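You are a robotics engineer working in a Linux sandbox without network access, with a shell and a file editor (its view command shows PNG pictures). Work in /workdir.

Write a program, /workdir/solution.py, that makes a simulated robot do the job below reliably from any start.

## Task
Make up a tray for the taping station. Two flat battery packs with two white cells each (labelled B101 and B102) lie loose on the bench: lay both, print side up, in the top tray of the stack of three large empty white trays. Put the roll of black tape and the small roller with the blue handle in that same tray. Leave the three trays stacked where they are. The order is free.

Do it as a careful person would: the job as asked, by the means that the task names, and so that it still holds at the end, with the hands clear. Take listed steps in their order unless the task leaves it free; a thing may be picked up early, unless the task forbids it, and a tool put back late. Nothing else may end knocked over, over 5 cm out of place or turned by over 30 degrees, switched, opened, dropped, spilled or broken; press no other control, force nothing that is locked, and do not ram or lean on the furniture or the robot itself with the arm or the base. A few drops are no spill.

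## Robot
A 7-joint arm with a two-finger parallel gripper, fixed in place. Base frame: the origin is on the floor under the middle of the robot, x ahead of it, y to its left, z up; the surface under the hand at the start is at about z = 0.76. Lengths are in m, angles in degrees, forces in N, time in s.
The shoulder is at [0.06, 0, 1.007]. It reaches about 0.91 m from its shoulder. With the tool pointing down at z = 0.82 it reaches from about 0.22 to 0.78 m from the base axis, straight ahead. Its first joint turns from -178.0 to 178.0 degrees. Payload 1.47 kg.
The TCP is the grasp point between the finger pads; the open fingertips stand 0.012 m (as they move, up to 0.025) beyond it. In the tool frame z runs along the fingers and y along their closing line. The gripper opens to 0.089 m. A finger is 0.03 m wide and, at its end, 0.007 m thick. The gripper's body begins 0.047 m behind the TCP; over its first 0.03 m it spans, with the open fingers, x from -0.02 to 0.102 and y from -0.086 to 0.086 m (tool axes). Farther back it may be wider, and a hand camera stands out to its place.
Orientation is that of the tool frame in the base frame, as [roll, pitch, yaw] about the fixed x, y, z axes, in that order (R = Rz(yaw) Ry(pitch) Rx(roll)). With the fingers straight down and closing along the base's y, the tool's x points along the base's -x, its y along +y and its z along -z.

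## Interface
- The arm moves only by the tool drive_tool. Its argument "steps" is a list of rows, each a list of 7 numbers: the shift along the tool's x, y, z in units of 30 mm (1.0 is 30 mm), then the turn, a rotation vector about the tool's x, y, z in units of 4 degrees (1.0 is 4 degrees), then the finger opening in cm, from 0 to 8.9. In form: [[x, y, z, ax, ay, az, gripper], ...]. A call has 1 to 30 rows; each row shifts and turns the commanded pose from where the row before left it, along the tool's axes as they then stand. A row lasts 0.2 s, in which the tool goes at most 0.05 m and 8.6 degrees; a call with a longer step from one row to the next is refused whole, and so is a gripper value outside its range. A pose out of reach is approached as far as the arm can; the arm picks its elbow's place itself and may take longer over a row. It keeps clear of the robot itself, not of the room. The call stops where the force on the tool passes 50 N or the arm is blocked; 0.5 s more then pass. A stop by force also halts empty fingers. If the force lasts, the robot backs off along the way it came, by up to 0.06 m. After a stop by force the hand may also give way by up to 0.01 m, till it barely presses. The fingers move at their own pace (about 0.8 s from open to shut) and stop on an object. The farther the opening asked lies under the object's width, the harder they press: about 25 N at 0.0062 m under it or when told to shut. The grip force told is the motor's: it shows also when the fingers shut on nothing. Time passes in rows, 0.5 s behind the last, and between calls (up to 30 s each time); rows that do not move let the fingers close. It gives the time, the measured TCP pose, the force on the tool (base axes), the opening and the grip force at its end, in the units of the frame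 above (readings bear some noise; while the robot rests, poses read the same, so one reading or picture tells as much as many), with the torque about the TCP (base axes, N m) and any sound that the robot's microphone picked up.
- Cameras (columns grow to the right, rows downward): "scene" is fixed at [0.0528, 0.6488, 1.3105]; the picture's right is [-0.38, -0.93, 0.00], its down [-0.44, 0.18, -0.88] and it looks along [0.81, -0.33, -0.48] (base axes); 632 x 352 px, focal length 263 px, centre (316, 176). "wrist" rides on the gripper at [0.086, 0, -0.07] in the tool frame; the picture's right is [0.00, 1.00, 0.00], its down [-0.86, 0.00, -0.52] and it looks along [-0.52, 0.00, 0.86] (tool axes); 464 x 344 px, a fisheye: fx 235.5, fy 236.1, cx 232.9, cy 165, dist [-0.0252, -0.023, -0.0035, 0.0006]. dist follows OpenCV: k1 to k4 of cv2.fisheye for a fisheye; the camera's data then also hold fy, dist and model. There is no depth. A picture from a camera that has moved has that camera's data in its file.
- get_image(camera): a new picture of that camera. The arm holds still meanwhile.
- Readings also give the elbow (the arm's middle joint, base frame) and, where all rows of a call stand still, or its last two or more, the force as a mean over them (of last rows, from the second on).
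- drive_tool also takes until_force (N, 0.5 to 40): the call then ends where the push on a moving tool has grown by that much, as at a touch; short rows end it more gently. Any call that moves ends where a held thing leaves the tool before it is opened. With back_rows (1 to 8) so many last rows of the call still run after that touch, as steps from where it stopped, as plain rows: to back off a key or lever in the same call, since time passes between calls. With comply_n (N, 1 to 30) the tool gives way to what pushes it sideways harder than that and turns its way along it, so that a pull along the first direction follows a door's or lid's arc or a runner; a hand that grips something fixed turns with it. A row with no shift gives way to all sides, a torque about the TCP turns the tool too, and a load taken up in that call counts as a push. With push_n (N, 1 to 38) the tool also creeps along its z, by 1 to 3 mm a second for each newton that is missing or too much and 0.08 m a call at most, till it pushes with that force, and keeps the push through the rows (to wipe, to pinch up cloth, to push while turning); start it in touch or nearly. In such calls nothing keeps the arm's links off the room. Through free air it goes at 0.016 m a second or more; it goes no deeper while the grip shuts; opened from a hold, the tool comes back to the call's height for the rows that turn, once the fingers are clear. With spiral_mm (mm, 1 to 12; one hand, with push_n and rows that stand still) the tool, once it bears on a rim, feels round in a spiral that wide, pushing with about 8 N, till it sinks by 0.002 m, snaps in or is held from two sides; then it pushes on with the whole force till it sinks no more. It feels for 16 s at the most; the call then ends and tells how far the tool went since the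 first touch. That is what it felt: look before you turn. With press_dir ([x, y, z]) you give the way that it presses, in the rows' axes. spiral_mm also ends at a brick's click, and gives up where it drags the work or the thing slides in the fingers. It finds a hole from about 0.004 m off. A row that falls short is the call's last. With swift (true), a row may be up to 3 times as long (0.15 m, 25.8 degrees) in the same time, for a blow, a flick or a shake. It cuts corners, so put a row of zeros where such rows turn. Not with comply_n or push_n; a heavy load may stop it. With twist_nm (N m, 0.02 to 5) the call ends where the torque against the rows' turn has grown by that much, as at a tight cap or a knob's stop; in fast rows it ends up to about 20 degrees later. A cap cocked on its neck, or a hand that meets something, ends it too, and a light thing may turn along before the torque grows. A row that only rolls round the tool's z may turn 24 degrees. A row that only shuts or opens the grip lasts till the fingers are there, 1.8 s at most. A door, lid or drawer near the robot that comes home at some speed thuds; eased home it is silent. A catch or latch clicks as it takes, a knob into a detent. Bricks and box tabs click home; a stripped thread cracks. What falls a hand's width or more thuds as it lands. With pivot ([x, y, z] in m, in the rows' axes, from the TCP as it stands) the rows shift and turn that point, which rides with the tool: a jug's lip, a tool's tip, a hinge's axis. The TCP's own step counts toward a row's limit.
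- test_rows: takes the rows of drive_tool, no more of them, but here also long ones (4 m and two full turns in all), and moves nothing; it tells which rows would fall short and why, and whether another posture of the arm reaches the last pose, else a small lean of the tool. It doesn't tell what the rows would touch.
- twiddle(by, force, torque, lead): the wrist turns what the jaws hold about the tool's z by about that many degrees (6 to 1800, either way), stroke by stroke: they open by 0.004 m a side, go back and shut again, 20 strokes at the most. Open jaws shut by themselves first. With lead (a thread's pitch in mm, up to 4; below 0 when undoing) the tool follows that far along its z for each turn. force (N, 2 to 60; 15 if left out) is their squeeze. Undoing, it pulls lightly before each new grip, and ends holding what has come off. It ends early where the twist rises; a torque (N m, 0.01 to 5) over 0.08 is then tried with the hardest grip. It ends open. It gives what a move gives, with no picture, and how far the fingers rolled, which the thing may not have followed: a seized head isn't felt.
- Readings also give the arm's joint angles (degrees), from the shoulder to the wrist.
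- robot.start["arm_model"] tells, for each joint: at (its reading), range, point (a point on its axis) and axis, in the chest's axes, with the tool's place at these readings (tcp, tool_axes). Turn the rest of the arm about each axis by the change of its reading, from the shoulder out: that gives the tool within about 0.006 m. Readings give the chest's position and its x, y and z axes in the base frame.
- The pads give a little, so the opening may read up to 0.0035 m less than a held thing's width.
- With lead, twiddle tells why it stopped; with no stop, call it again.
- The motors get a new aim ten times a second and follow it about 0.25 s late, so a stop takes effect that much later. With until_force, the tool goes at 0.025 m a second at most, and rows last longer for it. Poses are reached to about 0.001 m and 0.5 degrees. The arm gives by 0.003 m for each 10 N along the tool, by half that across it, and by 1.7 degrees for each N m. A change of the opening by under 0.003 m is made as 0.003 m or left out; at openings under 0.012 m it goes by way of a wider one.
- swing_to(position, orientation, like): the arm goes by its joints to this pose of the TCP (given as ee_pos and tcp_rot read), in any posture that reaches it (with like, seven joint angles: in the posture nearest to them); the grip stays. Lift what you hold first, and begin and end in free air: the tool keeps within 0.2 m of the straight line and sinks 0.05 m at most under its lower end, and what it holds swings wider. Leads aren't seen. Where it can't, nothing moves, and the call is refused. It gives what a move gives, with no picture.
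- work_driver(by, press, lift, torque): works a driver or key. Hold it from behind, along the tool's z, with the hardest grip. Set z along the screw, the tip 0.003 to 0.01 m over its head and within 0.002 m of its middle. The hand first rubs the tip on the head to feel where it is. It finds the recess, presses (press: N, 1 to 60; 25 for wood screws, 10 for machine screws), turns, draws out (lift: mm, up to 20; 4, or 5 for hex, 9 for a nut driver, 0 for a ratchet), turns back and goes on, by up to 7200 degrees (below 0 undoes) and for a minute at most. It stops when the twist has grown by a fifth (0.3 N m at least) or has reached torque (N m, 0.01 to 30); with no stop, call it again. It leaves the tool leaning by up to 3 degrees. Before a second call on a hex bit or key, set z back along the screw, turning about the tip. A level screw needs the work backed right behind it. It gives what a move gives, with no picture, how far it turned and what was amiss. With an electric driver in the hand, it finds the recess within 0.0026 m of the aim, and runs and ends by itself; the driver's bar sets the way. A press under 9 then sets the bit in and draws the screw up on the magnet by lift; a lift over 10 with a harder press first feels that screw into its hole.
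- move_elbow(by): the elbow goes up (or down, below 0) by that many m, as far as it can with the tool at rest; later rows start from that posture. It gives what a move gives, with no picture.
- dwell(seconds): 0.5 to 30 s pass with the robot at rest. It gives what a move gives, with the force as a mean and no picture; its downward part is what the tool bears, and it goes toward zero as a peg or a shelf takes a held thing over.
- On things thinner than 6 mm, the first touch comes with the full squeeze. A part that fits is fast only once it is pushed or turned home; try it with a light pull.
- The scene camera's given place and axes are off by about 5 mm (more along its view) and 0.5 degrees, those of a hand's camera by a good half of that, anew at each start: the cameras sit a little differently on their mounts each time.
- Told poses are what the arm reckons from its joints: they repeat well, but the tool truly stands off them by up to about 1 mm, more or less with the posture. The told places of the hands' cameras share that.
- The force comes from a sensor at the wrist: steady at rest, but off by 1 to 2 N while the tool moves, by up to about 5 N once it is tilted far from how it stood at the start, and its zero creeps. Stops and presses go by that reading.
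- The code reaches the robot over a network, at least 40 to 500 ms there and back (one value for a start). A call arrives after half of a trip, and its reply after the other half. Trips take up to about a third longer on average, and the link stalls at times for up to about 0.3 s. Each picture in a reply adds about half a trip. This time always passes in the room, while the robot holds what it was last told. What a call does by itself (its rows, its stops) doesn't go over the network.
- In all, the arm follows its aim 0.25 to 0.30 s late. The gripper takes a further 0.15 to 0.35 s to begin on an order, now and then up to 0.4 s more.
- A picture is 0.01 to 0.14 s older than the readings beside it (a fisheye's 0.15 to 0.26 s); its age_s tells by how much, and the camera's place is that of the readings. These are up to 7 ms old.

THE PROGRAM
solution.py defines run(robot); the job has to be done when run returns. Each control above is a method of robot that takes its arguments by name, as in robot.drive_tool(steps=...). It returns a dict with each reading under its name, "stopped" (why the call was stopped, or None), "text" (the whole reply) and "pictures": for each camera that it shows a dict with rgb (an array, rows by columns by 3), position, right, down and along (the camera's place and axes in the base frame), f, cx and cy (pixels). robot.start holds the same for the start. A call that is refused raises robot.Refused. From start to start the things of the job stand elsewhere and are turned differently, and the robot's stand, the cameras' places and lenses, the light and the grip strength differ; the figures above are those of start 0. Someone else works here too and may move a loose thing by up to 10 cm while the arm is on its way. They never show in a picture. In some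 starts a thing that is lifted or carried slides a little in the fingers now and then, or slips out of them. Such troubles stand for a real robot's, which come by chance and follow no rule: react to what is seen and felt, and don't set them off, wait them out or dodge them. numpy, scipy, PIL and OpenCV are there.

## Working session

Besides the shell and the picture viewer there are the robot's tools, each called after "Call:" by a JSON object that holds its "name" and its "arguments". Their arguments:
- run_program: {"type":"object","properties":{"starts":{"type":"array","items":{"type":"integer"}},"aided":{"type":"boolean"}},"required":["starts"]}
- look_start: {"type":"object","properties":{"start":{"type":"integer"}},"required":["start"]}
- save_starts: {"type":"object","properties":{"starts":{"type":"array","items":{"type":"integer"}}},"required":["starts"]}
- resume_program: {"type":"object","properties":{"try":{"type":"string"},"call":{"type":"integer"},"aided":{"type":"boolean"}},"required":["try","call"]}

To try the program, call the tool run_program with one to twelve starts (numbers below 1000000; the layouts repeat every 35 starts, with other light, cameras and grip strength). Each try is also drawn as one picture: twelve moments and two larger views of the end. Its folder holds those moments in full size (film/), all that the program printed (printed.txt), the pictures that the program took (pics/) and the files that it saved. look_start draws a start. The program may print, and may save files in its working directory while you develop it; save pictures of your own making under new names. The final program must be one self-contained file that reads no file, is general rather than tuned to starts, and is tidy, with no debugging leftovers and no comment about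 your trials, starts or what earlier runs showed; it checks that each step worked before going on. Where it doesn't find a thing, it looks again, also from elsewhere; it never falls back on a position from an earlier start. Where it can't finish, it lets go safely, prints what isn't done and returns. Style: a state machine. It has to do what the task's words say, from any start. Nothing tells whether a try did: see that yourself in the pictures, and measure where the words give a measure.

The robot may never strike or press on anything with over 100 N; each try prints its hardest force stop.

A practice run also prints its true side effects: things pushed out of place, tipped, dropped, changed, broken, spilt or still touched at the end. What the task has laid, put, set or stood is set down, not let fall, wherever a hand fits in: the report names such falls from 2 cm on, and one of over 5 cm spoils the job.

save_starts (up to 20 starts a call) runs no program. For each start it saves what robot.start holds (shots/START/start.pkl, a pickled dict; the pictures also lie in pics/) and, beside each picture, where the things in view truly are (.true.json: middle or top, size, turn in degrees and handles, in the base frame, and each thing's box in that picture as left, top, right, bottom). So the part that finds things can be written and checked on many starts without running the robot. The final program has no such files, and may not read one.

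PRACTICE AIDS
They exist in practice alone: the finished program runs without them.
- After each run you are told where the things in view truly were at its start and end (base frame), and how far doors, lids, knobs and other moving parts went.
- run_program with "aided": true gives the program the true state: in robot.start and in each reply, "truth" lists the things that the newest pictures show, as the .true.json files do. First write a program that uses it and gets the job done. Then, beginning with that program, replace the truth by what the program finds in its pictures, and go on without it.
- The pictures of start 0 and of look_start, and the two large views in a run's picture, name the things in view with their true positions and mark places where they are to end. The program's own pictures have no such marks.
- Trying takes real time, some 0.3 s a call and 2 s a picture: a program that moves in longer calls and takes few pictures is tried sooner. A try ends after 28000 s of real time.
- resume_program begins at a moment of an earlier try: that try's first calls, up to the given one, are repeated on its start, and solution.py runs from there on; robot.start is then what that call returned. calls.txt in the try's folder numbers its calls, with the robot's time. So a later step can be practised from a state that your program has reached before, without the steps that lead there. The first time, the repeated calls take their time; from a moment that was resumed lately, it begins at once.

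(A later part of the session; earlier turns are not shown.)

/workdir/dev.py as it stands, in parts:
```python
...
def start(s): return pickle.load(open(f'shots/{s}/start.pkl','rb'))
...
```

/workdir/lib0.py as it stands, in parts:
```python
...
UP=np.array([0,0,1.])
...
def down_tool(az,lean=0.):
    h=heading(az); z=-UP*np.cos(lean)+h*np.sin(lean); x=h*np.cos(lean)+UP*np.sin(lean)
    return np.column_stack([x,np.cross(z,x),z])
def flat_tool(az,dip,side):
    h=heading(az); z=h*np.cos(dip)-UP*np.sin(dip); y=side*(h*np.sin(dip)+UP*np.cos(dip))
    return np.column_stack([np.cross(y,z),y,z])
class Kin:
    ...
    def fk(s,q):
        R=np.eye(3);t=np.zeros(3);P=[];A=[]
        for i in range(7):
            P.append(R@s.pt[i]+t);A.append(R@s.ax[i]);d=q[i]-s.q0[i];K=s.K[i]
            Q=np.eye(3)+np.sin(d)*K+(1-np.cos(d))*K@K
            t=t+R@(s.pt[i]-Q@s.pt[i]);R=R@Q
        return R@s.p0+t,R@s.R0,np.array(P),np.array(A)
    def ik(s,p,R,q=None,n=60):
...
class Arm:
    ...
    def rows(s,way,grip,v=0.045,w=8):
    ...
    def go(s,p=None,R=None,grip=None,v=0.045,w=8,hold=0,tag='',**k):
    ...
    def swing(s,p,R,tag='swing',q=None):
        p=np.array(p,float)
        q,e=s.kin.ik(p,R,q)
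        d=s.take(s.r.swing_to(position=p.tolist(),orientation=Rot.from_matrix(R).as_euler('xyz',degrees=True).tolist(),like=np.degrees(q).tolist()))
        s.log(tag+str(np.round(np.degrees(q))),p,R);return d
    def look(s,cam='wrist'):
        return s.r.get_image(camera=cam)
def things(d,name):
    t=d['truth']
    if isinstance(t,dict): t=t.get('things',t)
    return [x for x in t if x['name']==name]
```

```bash
cd /workdir; cat > b3.py <<'E'
from dev import *
from lib0 import *
k=Kin(start(0));rng=np.random.default_rng(0)
def best(p,R):
    out=[]
    for i in range(25):
        d=p-k.pt[0]-.25*R[:,2]
        q=np.array([np.arctan2(d[1],d[0]),.5,0,1.8,0,-.8,0])+rng.normal(size=7)*[.6,.3,.6,.3,1,.4,1.5]
        q,e=k.ik(p,R,q)
        if e<1e-3:
            m=np.minimum(q-k.lim[:,0],k.lim[:,1]-q).min();out.append((min(m,.5)-.1*abs(q[2]),q))
    if not out: return None
    m,q=max(out,key=lambda t:t[0]);P=k.fk(q)[2];return np.round(np.degrees(q)).astype(int),np.round(P[4],2)
for v in(0.19,0.33,0.45):
  for u in(-0.55,-0.4,-0.25,0.6):
    for side in(1,-1):
        print(v,u,side,best(np.array([0.06+v-0.028,-u,.763]),flat_tool(0,0,side)))
for v in(0.30,0.45,0.58,0.7,0.82):
    print(v,best(np.array([0.06+v,0,.85]),flat_tool(0,0.7,1)))
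E
python b3.py
```

```text
0.19 -0.55 1 (array([104,  64,  -6,  87, -77,  91,  61]), array([-0.02,  0.51,  0.83]))
0.19 -0.55 -1 (array([ 108,   64,  -11,   88,  -74,   88, -120]), array([-0.02,  0.51,  0.83]))
0.19 -0.4 1 (array([113,  50, -11, 121, -73,  85,  78]), array([-0.02,  0.38,  0.84]))
0.19 -0.4 -1 (array([ 107,   49,   -5,  120,  -76,   89, -101]), array([-0.02,  0.39,  0.84]))
0.19 -0.25 1 (array([111,  42,  -2, 145, -71,  86,  96]), array([-0.02,  0.26,  0.84]))
0.19 -0.25 -1 (array([131,  77, -14, 126, 123, -66, 101]), array([-0.02,  0.24,  0.69]))
0.19 0.6 1 (array([-120,   77,   33,   74,   54,   76,  132]), array([-0.02, -0.55,  0.82]))
0.19 0.6 -1 (array([-121,   78,   35,   74,   52,   75,  -47]), array([-0.02, -0.55,  0.82]))
0.33 -0.55 1 (array([ 80,  63,   5,  89, -99,  90,  61]), array([0.12, 0.51, 0.83]))
0.33 -0.55 -1 (array([  82,   63,    3,   89,  -97,   89, -119]), array([0.12, 0.51, 0.83]))
0.33 -0.4 1 (array([ 79,  49,   3, 121, -99,  91,  80]), array([0.12, 0.39, 0.84]))
0.33 -0.4 -1 (array([ 99,  51, -17, 121, -90,  77, -99]), array([0.12, 0.39, 0.84]))
0.33 -0.25 1 (array([  77,   42,    1,  146, -102,   93,   98]), array([0.12, 0.26, 0.84]))
0.33 -0.25 -1 (array([109,  80, -20, 131,  94, -65, 116]), array([0.12, 0.22, 0.69]))
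0.33 0.6 1 (array([-84,  70,  -1,  73,  95,  87, 126]), array([ 0.12, -0.56,  0.82]))
0.33 0.6 -1 (array([-94,  72,  15,  73,  82,  78, -54]), array([ 0.12, -0.56,  0.82]))
0.45 -0.55 1 (array([110,  90, -60,  83, -47,  40,  50]), array([0.24, 0.5 , 0.82]))
0.45 -0.55 -1 (array([  73,   67,   -3,   81, -104,   78, -121]), array([0.24, 0.51, 0.83]))
0.45 -0.4 1 (array([  42,   55,   24,  116, -127,   99,   70]), array([0.24, 0.37, 0.83]))
0.45 -0.4 -1 (array([  72,   52,   -7,  114, -110,   79, -101]), array([0.24, 0.38, 0.84]))
0.45 -0.25 1 (array([  67,   44,  -11,  137, -121,   84,   95]), array([0.24, 0.26, 0.84]))
0.45 -0.25 -1 (array([  84,   49,  -25,  136, -115,   74,  -80]), array([0.24, 0.26, 0.84]))
0.45 0.6 1 (array([-80,  76,  14,  64,  92,  71, 129]), array([ 0.24, -0.55,  0.82]))
0.45 0.6 -1 (array([-84,  77,  21,  64,  86,  68, -51]), array([ 0.24, -0.55,  0.82]))
0.3 (array([-13, -36,  27, 175, 166,  11, 122]), array([0.21, 0.04, 1.06]))
0.45 (array([  6,  11,  -6, 164,  -1, -45, -88]), array([ 0.27, -0.  ,  0.95]))
0.58 (array([  1,  24,  -1, 139,  -1, -32, -89]), array([ 0.4 , -0.  ,  0.95]))
0.7 (array([  0,  38,   1, 112,   2, -19, -92]), array([0.52, 0.  , 0.95]))
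0.82 (array([  0,  57,   0,  74,   1,  -2, -91]), array([0.64, 0.  , 0.95]))
```

```bash
cd /workdir; cat > e4.py <<'E'
def run(robot):
    a=Arm(robot);a.showq=True
    tray=np.array(things(robot.start,'large tray')[0]['centre']);edge=tray[0]-0.27
    last=[np.array([.55,.3,.76])]
    def pk(cam='scene'):
        d=a.look(cam);T=things(d,'plain battery pack')
        t=min(T,key=lambda t:np.linalg.norm(t['centre']-a.p));print('   PACK',t['centre'],t['yaw'],t['tilt'],[x['now'] for x in things(d,'lead of pack b one zero two')]);return np.array(t['centre'])
    a.swing([0.5,0.3,0.95],down_tool(0,0.3))
    c=pk();R=down_tool(0)
    a.go([c[0]+0.0475+0.025,c[1],0.80],R,grip=0.05,hold=3)
    a.go(a.p-UP*.04,until_force=2,v=0.002,tag='bench')
    a.go([edge+0.065+0.015,c[1],a.p[2]+0.0005],R,v=0.006,tag='push')
    a.go(a.p+[0.005,0,0.1],R);c=pk('wrist')
    R=flat_tool(0,0,1)
    a.go(grip=0.03,hold=3)
    a.swing([edge-0.08,c[1],0.9],R,q=np.radians([79,49,3,121,-99,91,80.]))
    a.go([edge-0.08,c[1],0.763],R,tag='down');pk('wrist')
    a.go([edge-0.015,c[1],0.763],R,until_force=2,v=0.003,tag='in');pk()
    a.go(a.p-[0.002,0,0],R)
    a.go(grip=0,hold=3,tag='grip');pk();pk('wrist')
    a.go(a.p+UP*0.02,R,v=0.01,hold=3,tag='lift');pk('wrist')
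    a.go(a.p+[0.03,0,0.08],R,v=0.02,tag='lift')
    R=flat_tool(0,0.7,1)
    a.go(a.p+[0.06,0,0.06],R,v=0.02,w=5,tag='tilt');pk()
    a.go([tray[0]+0.07,tray[1],0.92],R,v=0.02,w=5,tag='carry');pk();pk('wrist')
    a.swing([tray[0]+0.07,tray[1],0.92],R,q=np.radians([0,40,0,100,0,-10,-90.]))
    a.go(a.p-UP*0.09,R,until_force=1.5,v=0.003,tag='down');pk();pk('wrist')
    a.go(grip=0.03,hold=3,tag='open');pk()
    a.go([a.p[0]-0.008,a.p[1],0.826],R,v=0.004,tag='lower');pk()
    for i in range(4):
        a.go(a.p+[-0.008,0,0.001],R,v=0.003,tag='out');pk()
    a.go(a.p+[-0.02,0,0.1],R);pk('wrist')
E
cat lib0.py e4.py > solution.py
```

```text
(no output)
```

Call:
{"name": "run_program", "arguments": {"starts": [19], "aided": true}}

```text
start 19: the program ran to its end; ended at 64 s after 43 calls; force stops 0; side effects: none; picture: runs/007_start19/film.png
truly, at the start (base frame, m): plain battery pack middle [0.53, 0.16, 0.763], turned -90.0 degrees; large tray middle [0.715, -0.145, 0.794], turned -90.0 degrees; plain battery pack middle [0.548, -0.608, 0.763], turned 70.0 degrees; insulating tape middle [0.664, 0.153, 0.769], turned 72.0 degrees; tape roller middle [0.682, -0.571, 0.769], turned -99.0 degrees; laid tape strip middle [0.57, 0.108, 0.766], turned -90.0 degrees; lead of pack b one zero two middle [0.593, 0.086, 0.762], turned to -0.9 degrees (shut 0.0, open 90.0); large battery tray middle [0.715, -0.145, 0.781], turned -90.0 degrees; large battery tray middle [0.715, -0.145, 0.768], turned -90.0 degrees; carrier pad middle [0.842, 0.178, 0.771], turned -90.0 degrees; laptop base middle [0.842, 0.178, 0.788], turned -90.0 degrees
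truly, at the end (base frame, m): plain battery pack middle [0.463, 0.159, 0.763], turned -90.0 degrees; large tray middle [0.715, -0.145, 0.794], turned -90.0 degrees; plain battery pack middle [0.548, -0.608, 0.763], turned 70.0 degrees; insulating tape middle [0.664, 0.153, 0.769], turned 72.0 degrees; large battery tray middle [0.715, -0.145, 0.781], turned -90.0 degrees; large battery tray middle [0.715, -0.145, 0.768], turned -90.0 degrees; tape strip middle [0.842, -0.389, 0.761], turned -89.0 degrees; tape strip middle [0.86, -0.389, 0.761], turned -89.0 degrees; tape strip middle [0.878, -0.389, 0.761], turned -89.0 degrees; laid tape strip middle [0.503, 0.107, 0.766], turned -90.0 degrees; carrier pad middle [0.842, 0.178, 0.771], turned -90.0 degrees; laptop base middle [0.842, 0.178, 0.788], turned -90.0 degrees; ioniser switch middle [1.158, -0.178, 0.825], turned to 0.0 degrees (shut 0.0, open 90.0)
truly, parts that move: lead of pack b one zero two turns from 0 (shut) to 90 (open) degrees: -0.9 at the start, -1.2 to 0.8 on the way, 0.8 at the end; lead of pack b one zero seven turns from 0 (shut) to 90 (open) degrees: -0.4 at the start, -0.4 to -0.4 on the way, -0.4 at the end; left margin of the part-used tape sheet turns from 0 (shut) to 90 (open) degrees: -0 at the start, -0 to -0 on the way, -0 at the end; ioniser rotor turns from 0 (shut) to 360 (open) degrees: 0 at the start, 0 to 0 on the way, 0 at the end; emergency stop knob slides from 0 (shut) to 8 (open) mm: 0 at the start, 0 to 0 on the way, 0 at the end; ioniser switch turns from 0 (shut) to 90 (open) degrees: 0 at the start, 0 to 0 on the way, 0 at the end; tester power switch turns from 0 (shut) to 90 (open) degrees: 0 at the start, 0 to 0 on the way, 0 at the end
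3 F [-0.1, 0.1, -0.1] T [0.03, 0.0, 0.0] o 0.0 22.8 q [  59   38    5  159 -115  100  104] 
   PACK [0.463, 0.159, 0.763] -90.0 0 []
   PACK [0.463, 0.159, 0.763] -90.0 0 []
lift p [0.3865, 0.1589, 0.802] err [ 0.1 -0.1  0.3] 0.3 F [-0.1, 0.2, -0.3] T [0.03, -0.05, -0.02] o 0.0 22.9 q [  59   32    5  162 -115   99  102] 
   PACK [0.463, 0.159, 0.763] -90.0 0 []
lift p [0.4166, 0.1586, 0.8817] err [ 0.2 -0.4  0. ] 0.2 F [-0.2, -0.2, -0.1] T [0.03, -0.01, 0.03] o 0.0 22.8 q [  54    6    0  169 -125   87   86] 
tilt p [0.4767, 0.158, 0.9421] err [ 0.3 -1.   0.4] 0.6 F [0.1, -0.2, -0.2] T [0.05, -0.03, 0.01] o 0.0 22.2 q [ 36 -19 -15 152 -98  20  20] 
   PACK [0.463, 0.159, 0.763] -90.0 0 []
carry p [0.7848, -0.1467, 0.9185] err [-0.2 -1.7 -1.5] 0.4 F [-0.5, 0.1, -1.1] T [0.03, -0.17, -0.02] o 0.0 22.1 q [ -20   49    1   60 -148  -26   48] 
   PACK [0.463, 0.159, 0.763] -90.0 0 []
   PACK [0.463, 0.159, 0.763] -90.0 0 []
swing[ -35.   38.   26.  101.  -12.   -4. -100.] p [0.7849, -0.1453, 0.9201] err [-0.1 -0.3  0.1] 0.1 F [0.2, 0.2, -0.2] T [0.01, -0.01, -0.03] o 0.0 23.3 q [-36  38  26 101 -14  -4 -98] 
down p [0.7845, -0.1451, 0.8301] err [-0.4  0.2 -0. ] 0.1 F [-0.2, 0.3, -0.4] T [0.0, -0.06, -0.05] o 0.0 22.7 q [-31  48  20  99 -16 -13 -97] 
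   PACK [0.463, 0.159, 0.763] -90.0 0 []
   PACK [0.463, 0.159, 0.763] -90.0 0 []
open p [0.7845, -0.1453, 0.8304] err [-0.4  0.   0.3] 0.1 F [-0.2, -0.1, -0.2] T [0.04, -0.04, -0.01] o 0.03 0.0 q [-31  48  20  99 -16 -13 -97] 
   PACK [0.463, 0.159, 0.763] -90.0 0 []
lower p [0.7752, -0.145, 0.8265] err [-1.7  0.3  0.5] 0.1 F [-0.1, 0.0, -0.1] T [0.04, -0.02, 0.0] o 0.03 0.1 q [-32  48  20 102 -16 -15 -97] 
   PACK [0.463, 0.159, 0.763] -90.0 0 []
out p [0.7675, -0.1447, 0.8271] err [-1.4  0.6  0.1] 0.1 F [-0.3, -0.1, -0.1] T [0.03, -0.04, -0.01] o 0.03 0.1 q [-32  47  20 104 -16 -16 -97] 
   PACK [0.463, 0.159, 0.763] -90.0 0 []
out p [0.7597, -0.1454, 0.8287] err [-1.2 -0.1  0.7] 0.1 F [-0.1, 0.3, -0.1] T [0.0, -0.03, -0.05] o 0.03 0.0 q [-33  45  20 106 -17 -16 -97] 
   PACK [0.463, 0.159, 0.763] -90.0 0 []
out p [0.7513, -0.1451, 0.8297] err [-1.6  0.2  0.7] 0.1 F [-0.3, 0.1, -0.1] T [0.01, -0.04, -0.03] o 0.03 0.0 q [-34  44  20 108 -17 -17 -97] 
   PACK [0.463, 0.159, 0.763] -90.0 0 []
out p [0.7432, -0.1445, 0.8306] err [-1.7  0.8  0.6] 0.1 F [-0.4, 0.0, -0.1] T [0.04, -0.05, -0.01] o 0.03 0.0 q [-34  43  20 110 -17 -18 -96] 
   PACK [0.463, 0.159, 0.763] -90.0 0 []
   PACK [0.463, 0.159, 0.763] -90.0 0 []
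```

```bash
cd /workdir; head -22 runs/007_start19/printed.txt | cut -c1-230
```

```text
swing[ 51.   4. -14. 120. -14.  43.  46.] p [0.4997, 0.3005, 0.95] err [-0.3  0.5  0. ] 0.2 F [-0.1, 0.0, -0.1] T [0.01, -0.02, -0.01] o 0.0888 0.1 q [ 49   4 -11 120 -14  43  47] 
   PACK [0.53, 0.16, 0.763] -90.0 0 [-0.9]
bench p [0.6017, 0.1593, 0.7839] err [-0.8 -0.7 23.9] 0.1 F [-0.4, -0.2, 0.3] T [0.0, 0.0, 0.0] o 0.05 0.1 q [ 27  32 -12 105   9  43  11] stopped in row 10: the force on the tool changed by as much 
push p [0.5252, 0.1598, 0.784] err [ 0.2 -0.2 -0.4] 0.2 F [1.9, -0.2, 1.5] T [-0.06, -0.03, 0.04] o 0.05 0.3 q [ 30  21 -12 123   7  36  14] 
   PACK [0.46, 0.159, 0.763] -90.0 0 [0.8]
swing[  73.   -4.   -4.  175. -111.   87.   82.] p [0.3649, 0.1589, 0.8998] err [-0.1 -0.1 -0.2] 0.3 F [0.1, -0.2, -0.5] T [0.03, -0.06, 0.03] o 0.03 0.1 q [  60   -4    8  175 -111   86   82] 
down p [0.365, 0.16, 0.7817] err [ 0.   1.  18.7] 0.1 F [-0.4, -0.2, -0.2] T [0.03, -0.03, 0.03] o 0.03 0.1 q [  61   39    8  160 -110  102  105] 
   PACK [0.46, 0.159, 0.763] -90.0 0 []
in p [0.3884, 0.159, 0.7817] err [-41.6   0.   18.7] 0.1 F [0.0, 0.1, -0.1] T [0.03, -0.02, -0.01] o 0.03 0.2 q [  59   38    5  159 -115  100  104] stopped in row 10: the force on the tool changed by as much 
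   PACK [0.463, 0.159, 0.763] -90.0 0 []
grip p [0.3868, 0.159, 0.7814] err [ 0.4  0.  -0.3] 0.3 F [-0.1, 0.1, -0.1] T [0.03, 0.0, 0.0] o 0.0 22.8 q [  59   38    5  159 -115  100  104] 
   PACK [0.463, 0.159, 0.763] -90.0 0 []
   PACK [0.463, 0.159, 0.763] -90.0 0 []
lift p [0.3865, 0.1589, 0.802] err [ 0.1 -0.1  0.3] 0.3 F [-0.1, 0.2, -0.3] T [0.03, -0.05, -0.02] o 0.0 22.9 q [  59   32    5  162 -115   99  102] 
   PACK [0.463, 0.159, 0.763] -90.0 0 []
lift p [0.4166, 0.1586, 0.8817] err [ 0.2 -0.4  0. ] 0.2 F [-0.2, -0.2, -0.1] T [0.03, -0.01, 0.03] o 0.0 22.8 q [  54    6    0  169 -125   87   86] 
tilt p [0.4767, 0.158, 0.9421] err [ 0.3 -1.   0.4] 0.6 F [0.1, -0.2, -0.2] T [0.05, -0.03, 0.01] o 0.0 22.2 q [ 36 -19 -15 152 -98  20  20] 
   PACK [0.463, 0.159, 0.763] -90.0 0 []
carry p [0.7848, -0.1467, 0.9185] err [-0.2 -1.7 -1.5] 0.4 F [-0.5, 0.1, -1.1] T [0.03, -0.17, -0.02] o 0.0 22.1 q [ -20   49    1   60 -148  -26   48] 
   PACK [0.463, 0.159, 0.763] -90.0 0 []
   PACK [0.463, 0.159, 0.763] -90.0 0 []
swing[ -35.   38.   26.  101.  -12.   -4. -100.] p [0.7849, -0.1453, 0.9201] err [-0.1 -0.3  0.1] 0.1 F [0.2, 0.2, -0.2] T [0.01, -0.01, -0.03] o 0.0 23.3 q [-36  38  26 101 -14  -4 -98] 
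```

View /workdir/runs/007_start19/film.png

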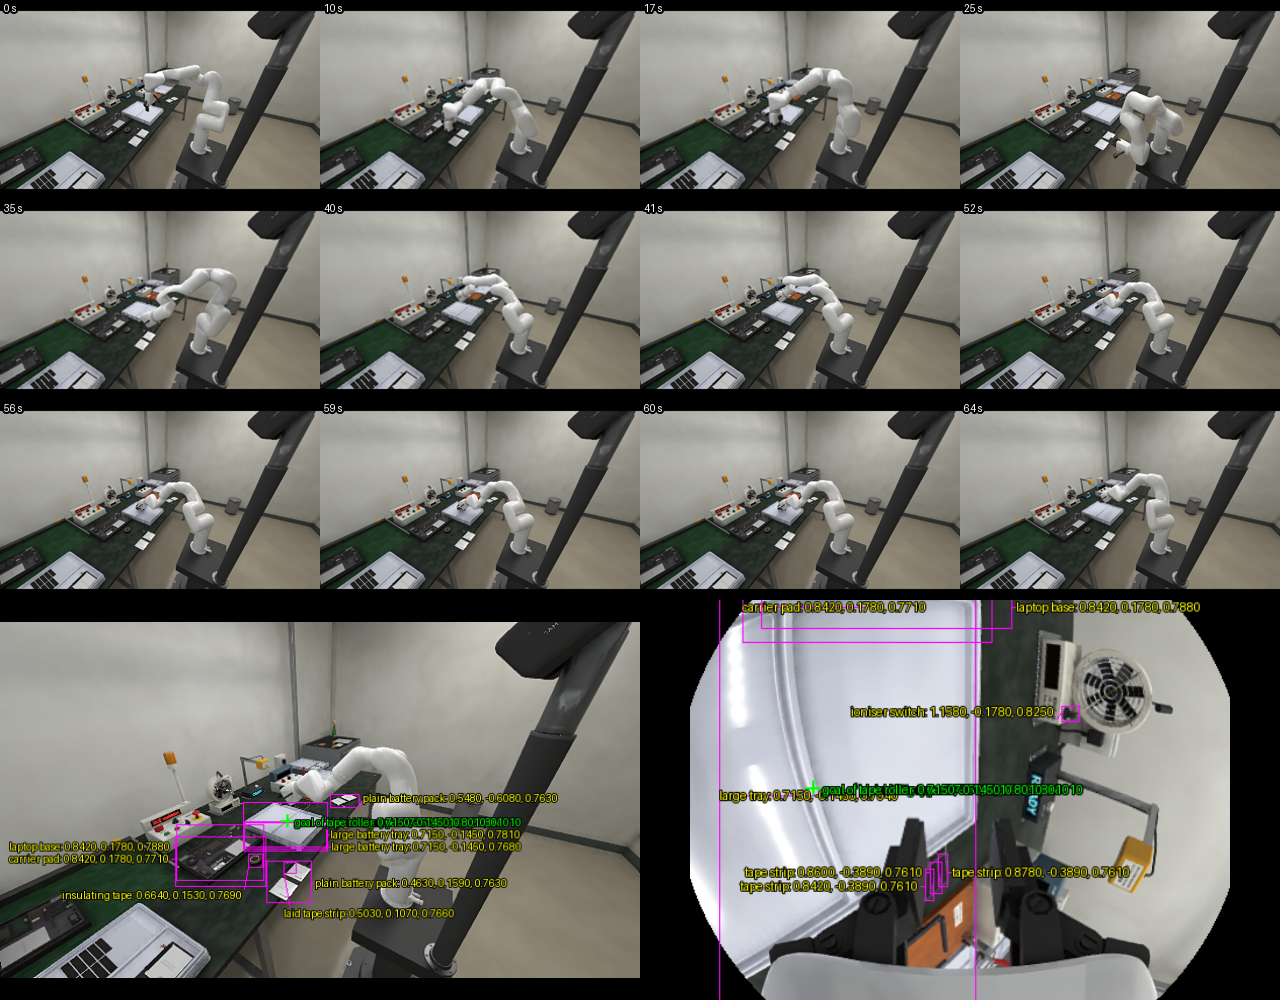

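```bash
cd /workdir; python - <<'E'
s=open('e4.py').read()
s=s.replace("a.go([edge-0.08,c[1],0.763],R,tag='down');pk('wrist')","""print(robot.test_rows(steps=a.rows([(np.array([edge-0.08,c[1],0.763]),R)],0.03)))
    d=a.go([edge-0.08,c[1],0.763],R,tag='down');pk('wrist')
    if d['ee_pos'][2]>0.77: print(d['text'].split('\\n')[-2:]);return""").replace("a.showq=True","a.showq=False")
s=s.replace("print(robot.test_rows(steps=a.rows([(np.array([edge-0.08,c[1],0.763]),R)],0.03)))","print({k:v for k,v in robot.test_rows(steps=a.rows([(np.array([edge-0.08,c[1],0.763]),R)],0.03)).items() if k!='truth'})")
open('e4.py','w').write(s)
E
cat lib0.py e4.py > solution.py
```

```text
(no output)
```

Call:
{"name": "run_program", "arguments": {"starts": [19,8], "aided": true}}

```text
start 19: the program ran to its end; ended at 23 s after 12 calls; force stops 0; side effects: none; picture: runs/008_start19/film.png
truly, at the start (base frame, m): plain battery pack middle [0.53, 0.16, 0.763], turned -90.0 degrees; large tray middle [0.715, -0.145, 0.794], turned -90.0 degrees; plain battery pack middle [0.548, -0.608, 0.763], turned 70.0 degrees; insulating tape middle [0.664, 0.153, 0.769], turned 72.0 degrees; tape roller middle [0.682, -0.571, 0.769], turned -99.0 degrees; laid tape strip middle [0.57, 0.108, 0.766], turned -90.0 degrees; lead of pack b one zero two middle [0.593, 0.086, 0.762], turned to -0.9 degrees (shut 0.0, open 90.0); large battery tray middle [0.715, -0.145, 0.781], turned -90.0 degrees; large battery tray middle [0.715, -0.145, 0.768], turned -90.0 degrees; carrier pad middle [0.842, 0.178, 0.771], turned -90.0 degrees; laptop base middle [0.842, 0.178, 0.788], turned -90.0 degrees
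truly, at the end (base frame, m): plain battery pack middle [0.461, 0.159, 0.763], turned -91.0 degrees; large tray middle [0.715, -0.145, 0.794], turned -90.0 degrees; insulating tape middle [0.664, 0.153, 0.769], turned 72.0 degrees; tape roller middle [0.682, -0.571, 0.769], turned -99.0 degrees; laid tape strip middle [0.5, 0.107, 0.766], turned -91.0 degrees
truly, parts that move: lead of pack b one zero two turns from 0 (shut) to 90 (open) degrees: -0.9 at the start, -1.2 to -0.8 on the way, -0.8 at the end; lead of pack b one zero seven turns from 0 (shut) to 90 (open) degrees: -0.4 at the start, -0.4 to -0.4 on the way, -0.4 at the end; left margin of the part-used tape sheet turns from 0 (shut) to 90 (open) degrees: -0 at the start, -0 to -0 on the way, -0 at the end
swing[ 51.   4. -14. 120. -14.  43.  46.] p [0.4996, 0.3002, 0.9495] err [-0.4  0.2 -0.5] 0.3 F [-0.3, 0.1, -0.2] T [0.0, -0.05, -0.02] o 0.0888 0.1 q  
   PACK [0.53, 0.16, 0.763] -90.0 0 [-0.9]
bench p [0.6039, 0.1606, 0.784] err [ 1.4  0.6 24. ] 0.5 F [0.0, 0.3, 0.4] T [-0.06, 0.02, -0.01] o 0.05 0.1 q  stopped in row 10: the force on the tool changed by as much 
push p [0.5255, 0.1607, 0.7839] err [ 0.5  0.7 -0.6] 0.4 F [1.3, -0.2, 0.7] T [-0.03, -0.03, 0.04] o 0.05 0.1 q  
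   PACK [0.461, 0.159, 0.763] -91.0 0 [-0.8]
swing[  73.   -4.   -4.  175. -111.   87.   82.] p [0.3648, 0.1592, 0.9006] err [-0.2  0.2  0.6] 0.2 F [-0.1, 0.2, -0.4] T [0.03, -0.06, -0.02] o 0.03 0.1 q  
{'stopped': None, 'text': "would fall short: row 4 (row 4: the arm would meet the robot's body; short by 0.019 m and 0.0 degrees; no clear posture reaches the last pose from here; it does with the tool turned by [0.0, 15.0, 0.0] degrees about the base axes)", 'would fall short': "row 4 (row 4: the arm would meet the robot's body; short by 0.019 m and 0.0 degrees; no clear posture reaches the last pose from here; it does with the tool turned by [0.0, 15.0, 0.0] degrees about the base axes)", 'pictures': {}}
down p [0.3652, 0.1591, 0.7809] err [ 0.2  0.1 17.9] 0.3 F [-0.4, 0.1, -0.5] T [0.04, -0.06, -0.01] o 0.03 0.1 q  
   PACK [0.461, 0.159, 0.763] -91.0 0 []
['chest position: [-0.0001, -0.0001, 1.0069]', 'chest axes: [[1.0, 0.0, 0.0], [0.0, 1.0, 0.0], [0.0, 0.0, 1.0]]']

start 8: the program ran to its end; ended at 62 s after 44 calls; force stops 0; side effects: none; picture: runs/008_start8/film.png
truly, at the start (base frame, m): plain battery pack middle [0.611, 0.358, 0.763], turned 89.0 degrees; large tray middle [0.715, -0.095, 0.794], turned -90.0 degrees; plain battery pack middle [0.563, -0.555, 0.763], turned 91.0 degrees; insulating tape middle [0.647, 0.1, 0.769], turned 20.0 degrees; tape roller middle [0.637, -0.351, 0.769], turned -113.0 degrees; large battery tray middle [0.715, -0.095, 0.781], turned -90.0 degrees; large battery tray middle [0.715, -0.095, 0.768], turned -90.0 degrees; tape strip middle [0.732, -0.272, 0.761], turned -89.0 degrees; tape strip middle [0.75, -0.271, 0.761], turned -89.0 degrees
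truly, at the end (base frame, m): plain battery pack middle [0.546, 0.358, 0.763], turned 90.0 degrees; large tray middle [0.715, -0.095, 0.794], turned -90.0 degrees; plain battery pack middle [0.563, -0.555, 0.763], turned 91.0 degrees; insulating tape middle [0.647, 0.1, 0.769], turned 20.0 degrees; tape roller middle [0.637, -0.351, 0.769], turned -113.0 degrees; large battery tray middle [0.715, -0.095, 0.781], turned -90.0 degrees; large battery tray middle [0.715, -0.095, 0.768], turned -90.0 degrees; tape strip middle [0.732, -0.272, 0.761], turned -89.0 degrees; tape strip middle [0.75, -0.271, 0.761], turned -89.0 degrees; tape strip middle [0.768, -0.271, 0.761], turned -89.0 degrees; tape strip middle [0.786, -0.27, 0.761], turned -89.0 degrees; tape strip middle [0.804, -0.27, 0.761], turned -89.0 degrees; tape strip middle [0.822, -0.269, 0.761], turned -89.0 degrees; tape strip middle [0.84, -0.269, 0.761], turned -89.0 degrees; tape strip middle [0.858, -0.269, 0.761], turned -89.0 degrees; tape strip middle [0.734, -0.342, 0.761], turned -89.0 degrees
truly, parts that move: lead of pack b one zero two turns from 0 (shut) to 90 (open) degrees: -0.9 at the start, -3.2 to 0.5 on the way, 0.5 at the end; lead of pack b one zero seven turns from 0 (shut) to 90 (open) degrees: -0.4 at the start, -0.4 to -0.4 on the way, -0.4 at the end; left margin of the part-used tape sheet turns from 0 (shut) to 90 (open) degrees: -0 at the start, -0 to -0 on the way, -0 at the end

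in p [0.4251, 0.3568, 0.7629] err [-4.9 -0.2 -0.1] 0.2 F [-0.9, -0.5, -0.5] T [-0.03, -0.09, 0.08] o 0.03 0.1 q  stopped in row 22: the force on the tool changed by as much 
   PACK [0.461, 0.357, 0.763] 90.0 0 [-3.1]
grip p [0.4232, 0.3567, 0.763] err [ 0.1 -0.1  0.1] 0.5 F [-0.4, 0.0, 1.2] T [0.08, -0.15, 0.13] o 0.0056 26.7 q  
   PACK [0.461, 0.357, 0.763] 90.0 0 [-3.1]
   PACK [0.461, 0.357, 0.763] 90.0 0 [-3.1]
lift p [0.4227, 0.3566, 0.7826] err [-0.4 -0.2 -0.3] 0.4 F [-0.2, 0.0, -2.4] T [-0.03, -0.04, 0.06] o 0.0056 26.9 q  
   PACK [0.46, 0.357, 0.782] 90.0 0 [-3.1]
lift p [0.453, 0.3566, 0.863] err [-0.1 -0.2  0.1] 0.3 F [-0.5, -0.1, -2.3] T [-0.04, -0.03, 0.08] o 0.0056 26.8 q  
tilt p [0.5128, 0.3569, 0.924] err [-0.3  0.1  1.1] 0.3 F [-0.2, -0.1, -0.4] T [-0.01, -0.1, 0.05] o 0.0 22.5 q  stopped in row 9: the held thing left the tool; the commande
   PACK [0.546, 0.358, 0.763] 90.0 0 [0.5]
carry p [0.5203, 0.3443, 0.9236] err [-264.7  439.3    3.6] 0.4 F [-0.5, -0.2, -0.4] T [0.0, -0.12, 0.07] o 0.0 23.0 q  stopped in row 1: the held thing left the tool; the commande
   PACK [0.546, 0.358, 0.763] 90.0 0 [0.5]
   PACK [0.546, 0.358, 0.763] 90.0 0 [0.5]
swing[-24.  35.  18. 104.  -8.  -6. -96.] p [0.7855, -0.095, 0.9202] err [0.5 0.  0.2] 0.1 F [0.2, 0.0, -0.3] T [-0.01, -0.06, 0.05] o 0.0 22.0 q  
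down p [0.7842, -0.0953, 0.831] err [-1.3 -0.3  0.8] 0.1 F [-0.2, -0.2, -0.1] T [0.0, -0.06, 0.07] o 0.0 22.7 q  
   PACK [0.563, -0.555, 0.763] 91.0 0 []
   PACK [0.563, -0.555, 0.763] 91.0 0 []
open p [0.784, -0.0953, 0.8307] err [-1.5 -0.3  0.5] 0.1 F [-0.2, -0.3, -0.2] T [0.01, -0.07, 0.08] o 0.03 0.1 q  
   PACK [0.563, -0.555, 0.763] 91.0 0 []
lower p [0.7759, -0.0954, 0.8261] err [-1.6 -0.4  0.1] 0.1 F [-0.1, -0.2, -0.2] T [0.0, -0.07, 0.06] o 0.03 0.1 q  
   PACK [0.563, -0.555, 0.763] 91.0 0 []
out p [0.7683, -0.0951, 0.8271] err [-1.2 -0.1  0.1] 0.1 F [0.1, 0.0, -0.4] T [-0.02, -0.07, 0.04] o 0.03 0.0 q  
   PACK [0.563, -0.555, 0.763] 91.0 0 []
out p [0.7599, -0.0948, 0.8279] err [-1.6  0.2 -0.1] 0.1 F [0.1, -0.1, -0.4] T [0.0, -0.07, 0.06] o 0.03 0.1 q  
   PACK [0.563, -0.555, 0.763] 91.0 0 []
out p [0.7514, -0.0949, 0.8293] err [-2.1  0.1  0.3] 0.1 F [-0.3, -0.1, -0.3] T [0.0, -0.09, 0.05] o 0.03 0.1 q  
   PACK [0.563, -0.555, 0.763] 91.0 0 []
out p [0.7437, -0.0952, 0.8298] err [-1.8 -0.2 -0.2] 0.1 F [0.1, 0.0, -0.3] T [-0.02, -0.05, 0.04] o 0.03 0.1 q  
   PACK [0.563, -0.555, 0.763] 91.0 0 []
   PACK [0.546, 0.358, 0.763] 90.0 0 []
```

```bash
cd /workdir; head -16 runs/009_start8/printed.txt | cut -c1-330
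```

```text
head: cannot open 'runs/009_start8/printed.txt' for reading: No such file or directory
```

Call:
{"name": "run_program", "arguments": {"starts": [11,28], "aided": true}}

```text
start 11: the program crashed; ended at 46 s after 27 calls; force stops 0; side effects: pack tipped; pack tape tipped; pack is still touched; picture: runs/009_start11/film.png
truly, at the start (base frame, m): plain battery pack middle [0.511, 0.314, 0.763], turned 90.0 degrees; large tray middle [0.665, -0.145, 0.794], turned -90.0 degrees; plain battery pack middle [0.495, -0.675, 0.763], turned -155.0 degrees; insulating tape middle [0.596, 0.07, 0.769], turned -19.0 degrees; tape roller middle [0.565, -0.462, 0.769], turned 94.0 degrees; large battery tray middle [0.665, -0.145, 0.781], turned -90.0 degrees; large battery tray middle [0.665, -0.145, 0.768], turned -90.0 degrees; laid tape strip middle [0.472, 0.366, 0.766], turned 90.0 degrees; lead of pack b one zero two middle [0.449, 0.388, 0.762], turned to -0.9 degrees (shut 0.0, open 90.0); carrier pad middle [0.792, 0.178, 0.771], turned -90.0 degrees; laptop base middle [0.792, 0.178, 0.788], turned -90.0 degrees
truly, at the end (base frame, m): plain battery pack middle [0.765, -0.146, 0.896], turned 90.0 degrees; large tray middle [0.665, -0.145, 0.794], turned -90.0 degrees; plain battery pack middle [0.495, -0.675, 0.763], turned -155.0 degrees; insulating tape middle [0.596, 0.07, 0.769], turned -19.0 degrees; tape roller middle [0.565, -0.462, 0.769], turned 94.0 degrees; laid tape strip middle [0.737, -0.094, 0.924], turned 90.0 degrees; lead of pack b one zero two middle [0.716, -0.072, 0.935], turned to -3.0 degrees (shut 0.0, open 90.0); large battery tray middle [0.665, -0.145, 0.781], turned -90.0 degrees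; large battery tray middle [0.665, -0.145, 0.768], turned -90.0 degrees; tape strip middle [0.736, -0.32, 0.761], turned -89.0 degrees; tape strip middle [0.754, -0.32, 0.761], turned -89.0 degrees; tape strip middle [0.718, -0.321, 0.761], turned -89.0 degrees; tape strip middle [0.772, -0.319, 0.761], turned -89.0 degrees; tape strip middle [0.7, -0.321, 0.761], turned -89.0 degrees; tape strip middle [0.79, -0.319, 0.761], turned -89.0 degrees; tape strip middle [0.682, -0.322, 0.761], turned -89.0 degrees
truly, parts that move: lead of pack b one zero two turns from 0 (shut) to 90 (open) degrees: -0.9 at the start, -3.3 to -0.9 on the way, -3 at the end; lead of pack b one zero seven turns from 0 (shut) to 90 (open) degrees: -0.4 at the start, -0.4 to -0.4 on the way, -0.4 at the end; left margin of the part-used tape sheet turns from 0 (shut) to 90 (open) degrees: -0 at the start, -0 to -0 on the way, -0 at the end; ioniser rotor turns from 0 (shut) to 360 (open) degrees: 0 at the start, 0 to 0 on the way, 0 at the end; emergency stop knob slides from 0 (shut) to 8 (open) mm: 0 at the start, 0 to 0 on the way, 0 at the end; roller wheel turns from 0 (shut) to 360 (open) degrees: -0 at the start, -0 to -0 on the way, -0 at the end

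swing[ 81.  14.   7. 150. -92.  91.  73.] p [0.3145, 0.3141, 0.9006] err [-0.5  0.1  0.6] 0.4 F [-0.2, 2.9, 1.2] T [0.08, 0.14, -0.48] o 0.0301 0.1 q  
{'stopped': None, 'text': 'every row is in reach', 'every row is in reach': '', 'pictures': {}}
down p [0.3157, 0.3128, 0.7623] err [ 0.7 -1.2 -0.7] 0.4 F [-0.3, 3.0, 1.1] T [0.09, 0.14, -0.47] o 0.0301 0.1 q  
   PACK [0.413, 0.314, 0.763] 90.0 0 [-3.2]
in p [0.3746, 0.3137, 0.763] err [-5.4 -0.3  0. ] 0.2 F [-1.1, 2.7, 1.6] T [0.08, 0.16, -0.48] o 0.0301 0.1 q  stopped in row 22: the force on the tool changed by as much 
   PACK [0.413, 0.314, 0.763] 90.0 0 [-3.2]
grip p [0.3725, 0.3128, 0.7625] err [-0.1 -0.9 -0.5] 0.1 F [-0.8, 3.1, 1.0] T [0.08, 0.18, -0.49] o 0.0056 24.3 q  
   PACK [0.413, 0.314, 0.763] 90.0 0 [-3.1]
   PACK [0.413, 0.314, 0.763] 90.0 0 [-3.1]
lift p [0.3727, 0.3131, 0.7824] err [ 0.1 -0.6 -0.6] 0.1 F [-0.5, 3.3, -1.0] T [0.08, 0.17, -0.51] o 0.0056 24.6 q  
   PACK [0.413, 0.315, 0.783] 90.0 0 [-3.1]
lift p [0.4027, 0.3122, 0.8627] err [ 0.1 -1.5 -0.3] 0.2 F [0.0, 3.3, -0.6] T [0.08, 0.23, -0.51] o 0.0056 24.2 q  
tilt p [0.4624, 0.3133, 0.9229] err [-0.2 -0.4 -0.1] 0.4 F [0.1, 1.7, -1.4] T [-0.12, 0.09, -0.23] o 0.0056 24.1 q  
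   PACK [0.494, 0.315, 0.899] 90.0 40 [-3.1]
carry p [0.7337, -0.1468, 0.9203] err [-1.3 -1.8  0.3] 0.2 F [-0.1, 1.7, -1.5] T [-0.11, 0.06, -0.22] o 0.0056 24.4 q  
   PACK [0.765, -0.147, 0.896] 90.0 40 [-3.0]
   PACK [0.765, -0.146, 0.896] 90.0 40 [-3.0]
Traceback (most recent call last):
  File "solution.py", line 106, in run
    a.swing([tray[0]+0.07,tray[1],0.92],R,q=np.radians([0,40,0,100,0,-10,-90.]))
    ~~~~~~~^^^^^^^^^^^^^^^^^^^^^^^^^^^^^^^^^^^^^^^^^^^^^^^^^^^^^^^^^^^^^^^^^^^^^
  File "solution.py", line 71, in swing
    d=s.take(s.r.swing_to(position=p.tolist(),orientation=Rot.from_matrix(R).as_euler('xyz',degrees=True).tolist(),like=np.degrees(q).tolist()))
             ~~~~~~~~~~~~^^^^^^^^^^^^^^^^^^^^^^^^^^^^^^^^^^^^^^^^^^^^^^^^^^^^^^^^^^^^^^^^^^^^^^^^^^^^^^^^^^^^^^^^^^^^^^^^^^^^^^^^^^^^^^^^^^^^^^
Refused: it found no way there; nothing moved

start 28: the program ran to its end; ended at 69 s after 44 calls; force stops 0; side effects: none; picture: runs/009_start28/film.png
truly, at the start (base frame, m): plain battery pack middle [0.53, 0.26, 0.763], turned -90.0 degrees; large tray middle [0.715, -0.045, 0.794], turned -90.0 degrees; plain battery pack middle [0.566, -0.442, 0.763], turned -88.0 degrees; insulating tape middle [0.642, 0.28, 0.769], turned 147.0 degrees; tape roller middle [0.695, -0.411, 0.769], turned -71.0 degrees; lead of pack b one zero two middle [0.593, 0.186, 0.762], turned to -0.9 degrees (shut 0.0, open 90.0); laid tape strip middle [0.57, 0.208, 0.766], turned -90.0 degrees; large battery tray middle [0.715, -0.045, 0.781], turned -90.0 degrees; large battery tray middle [0.715, -0.045, 0.768], turned -90.0 degrees; tape strip middle [0.732, -0.222, 0.761], turned -89.0 degrees
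truly, at the end (base frame, m): plain battery pack middle [0.53, 0.26, 0.763], turned -90.0 degrees; large tray middle [0.715, -0.045, 0.794], turned -90.0 degrees; plain battery pack middle [0.566, -0.442, 0.763], turned -88.0 degrees; insulating tape middle [0.64, 0.294, 0.769], turned 148.0 degrees; tape roller middle [0.695, -0.411, 0.769], turned -71.0 degrees; large battery tray middle [0.715, -0.045, 0.781], turned -90.0 degrees; large battery tray middle [0.715, -0.045, 0.768], turned -90.0 degrees; tape strip middle [0.732, -0.222, 0.761], turned -89.0 degrees; tape strip middle [0.734, -0.292, 0.761], turned -89.0 degrees; tape strip middle [0.752, -0.292, 0.761], turned -89.0 degrees; tape strip middle [0.77, -0.291, 0.761], turned -89.0 degrees; tape strip middle [0.788, -0.291, 0.761], turned -89.0 degrees; tape strip middle [0.806, -0.29, 0.761], turned -89.0 degrees; tape strip middle [0.86, -0.289, 0.761], turned -89.0 degrees; tape strip middle [0.878, -0.289, 0.761], turned -89.0 degrees; laid tape strip middle [0.57, 0.208, 0.766], turned -90.0 degrees
truly, parts that move: lead of pack b one zero two turns from 0 (shut) to 90 (open) degrees: -0.9 at the start, -0.9 to -0.9 on the way, -0.9 at the end; lead of pack b one zero seven turns from 0 (shut) to 90 (open) degrees: -0.4 at the start, -0.4 to -0.4 on the way, -0.4 at the end; emergency stop knob slides from 0 (shut) to 8 (open) mm: 0 at the start, 0 to 0 on the way, 0 at the end; ioniser rotor turns from 0 (shut) to 360 (open) degrees: 0 at the start, 0 to 0 on the way, 0 at the end; ioniser switch turns from 0 (shut) to 90 (open) degrees: 0 at the start, 0 to 0 on the way, 0 at the end; tester power switch turns from 0 (shut) to 90 (open) degrees: 0 at the start, 0 to 0 on the way, 0 at the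 end; roller wheel turns from 0 (shut) to 360 (open) degrees: -0 at the start, -0 to -0 on the way, -0 at the end
 in reach': '', 'pictures': {}}
down p [0.3655, 0.2591, 0.7618] err [ 0.5 -0.9 -1.2] 0.4 F [-0.3, 0.0, 1.3] T [0.01, 0.23, -0.03] o 0.0301 0.1 q  
   PACK [0.53, 0.26, 0.763] -90.0 0 []
in p [0.425, 0.2597, 0.7623] err [-5.  -0.3 -0.7] 0.2 F [-1.3, 0.2, 1.9] T [0.0, 0.26, -0.08] o 0.0301 0.2 q  stopped in row 22: the force on the tool changed by as much 
   PACK [0.53, 0.26, 0.763] -90.0 0 []
grip p [0.4228, 0.2597, 0.762] err [-0.2  0.  -0.3] 0.4 F [-0.2, 0.2, 1.9] T [0.0, 0.29, -0.03] o 0.0 21.1 q  
   PACK [0.53, 0.26, 0.763] -90.0 0 []
   PACK [0.53, 0.26, 0.763] -90.0 0 []
lift p [0.4228, 0.2594, 0.7828] err [-0.2 -0.3  0.5] 0.4 F [-0.2, 0.3, 1.7] T [0.0, 0.26, -0.04] o 0.0 21.7 q  
   PACK [0.53, 0.26, 0.763] -90.0 0 []
lift p [0.4524, 0.2592, 0.8633] err [-0.6 -0.5  1. ] 0.3 F [-0.4, 0.8, 2.1] T [-0.01, 0.31, -0.13] o 0.0 21.0 q  
tilt p [0.5126, 0.2597, 0.923] err [-0.4  0.   0.7] 0.4 F [-0.6, 0.6, 1.2] T [-0.05, 0.07, -0.08] o 0.0 21.7 q  
   PACK [0.53, 0.26, 0.763] -90.0 0 []
carry p [0.786, -0.0437, 0.9212] err [1.  1.3 1.2] 0.1 F [-0.1, 0.6, 1.7] T [-0.06, 0.19, -0.08] o 0.0 20.9 q  
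   PACK [0.53, 0.26, 0.763] -90.0 0 []
   PACK [0.53, 0.26, 0.763] -90.0 0 []
swing[-12.  33.   9. 105.  -4.  -8. -93.] p [0.785, -0.0441, 0.9195] err [ 0.   0.9 -0.5] 0.1 F [-0.3, 1.1, 1.1] T [-0.1, 0.1, -0.11] o 0.0 21.4 q  
down p [0.7843, -0.0451, 0.8304] err [-0.7 -1.   0.9] 0.1 F [-0.1, 0.6, 1.3] T [-0.05, 0.13, -0.06] o 0.0 20.9 q  
   PACK [0.53, 0.26, 0.763] -90.0 0 []
   PACK [0.53, 0.26, 0.763] -90.0 0 []
open p [0.7843, -0.0451, 0.8307] err [-0.7 -1.   1.2] 0.1 F [-0.2, 0.7, 1.1] T [-0.06, 0.1, -0.08] o 0.0301 0.2 q  
   PACK [0.53, 0.26, 0.763] -90.0 0 []
lower p [0.7756, -0.0451, 0.8272] err [-1.4 -1.   1.2] 0.1 F [-0.2, 0.4, 1.2] T [-0.04, 0.12, -0.05] o 0.0301 0.0 q  
   PACK [0.53, 0.26, 0.763] -90.0 0 []
out p [0.7688, -0.0448, 0.8285] err [-0.2 -0.7  1.5] 0.1 F [0.1, 0.5, 1.0] T [-0.04, 0.12, -0.06] o 0.0301 0.1 q  
   PACK [0.53, 0.26, 0.763] -90.0 0 []
out p [0.76, -0.0449, 0.8288] err [-1.  -0.8  0.8] 0.1 F [0.1, 0.6, 1.3] T [-0.05, 0.15, -0.08] o 0.0301 0.1 q  
   PACK [0.53, 0.26, 0.763] -90.0 0 []
out p [0.7513, -0.0454, 0.8303] err [-1.7 -1.3  1.3] 0.1 F [-0.1, 0.7, 1.0] T [-0.06, 0.09, -0.09] o 0.0301 0.0 q  
   PACK [0.53, 0.26, 0.763] -90.0 0 []
out p [0.7432, -0.0453, 0.8316] err [-1.8 -1.2  1.6] 0.1 F [0.1, 0.6, 1.2] T [-0.05, 0.15, -0.08] o 0.0301 0.0 q  
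   PACK [0.53, 0.26, 0.763] -90.0 0 []
   PACK [0.53, 0.26, 0.763] -90.0 0 []
```

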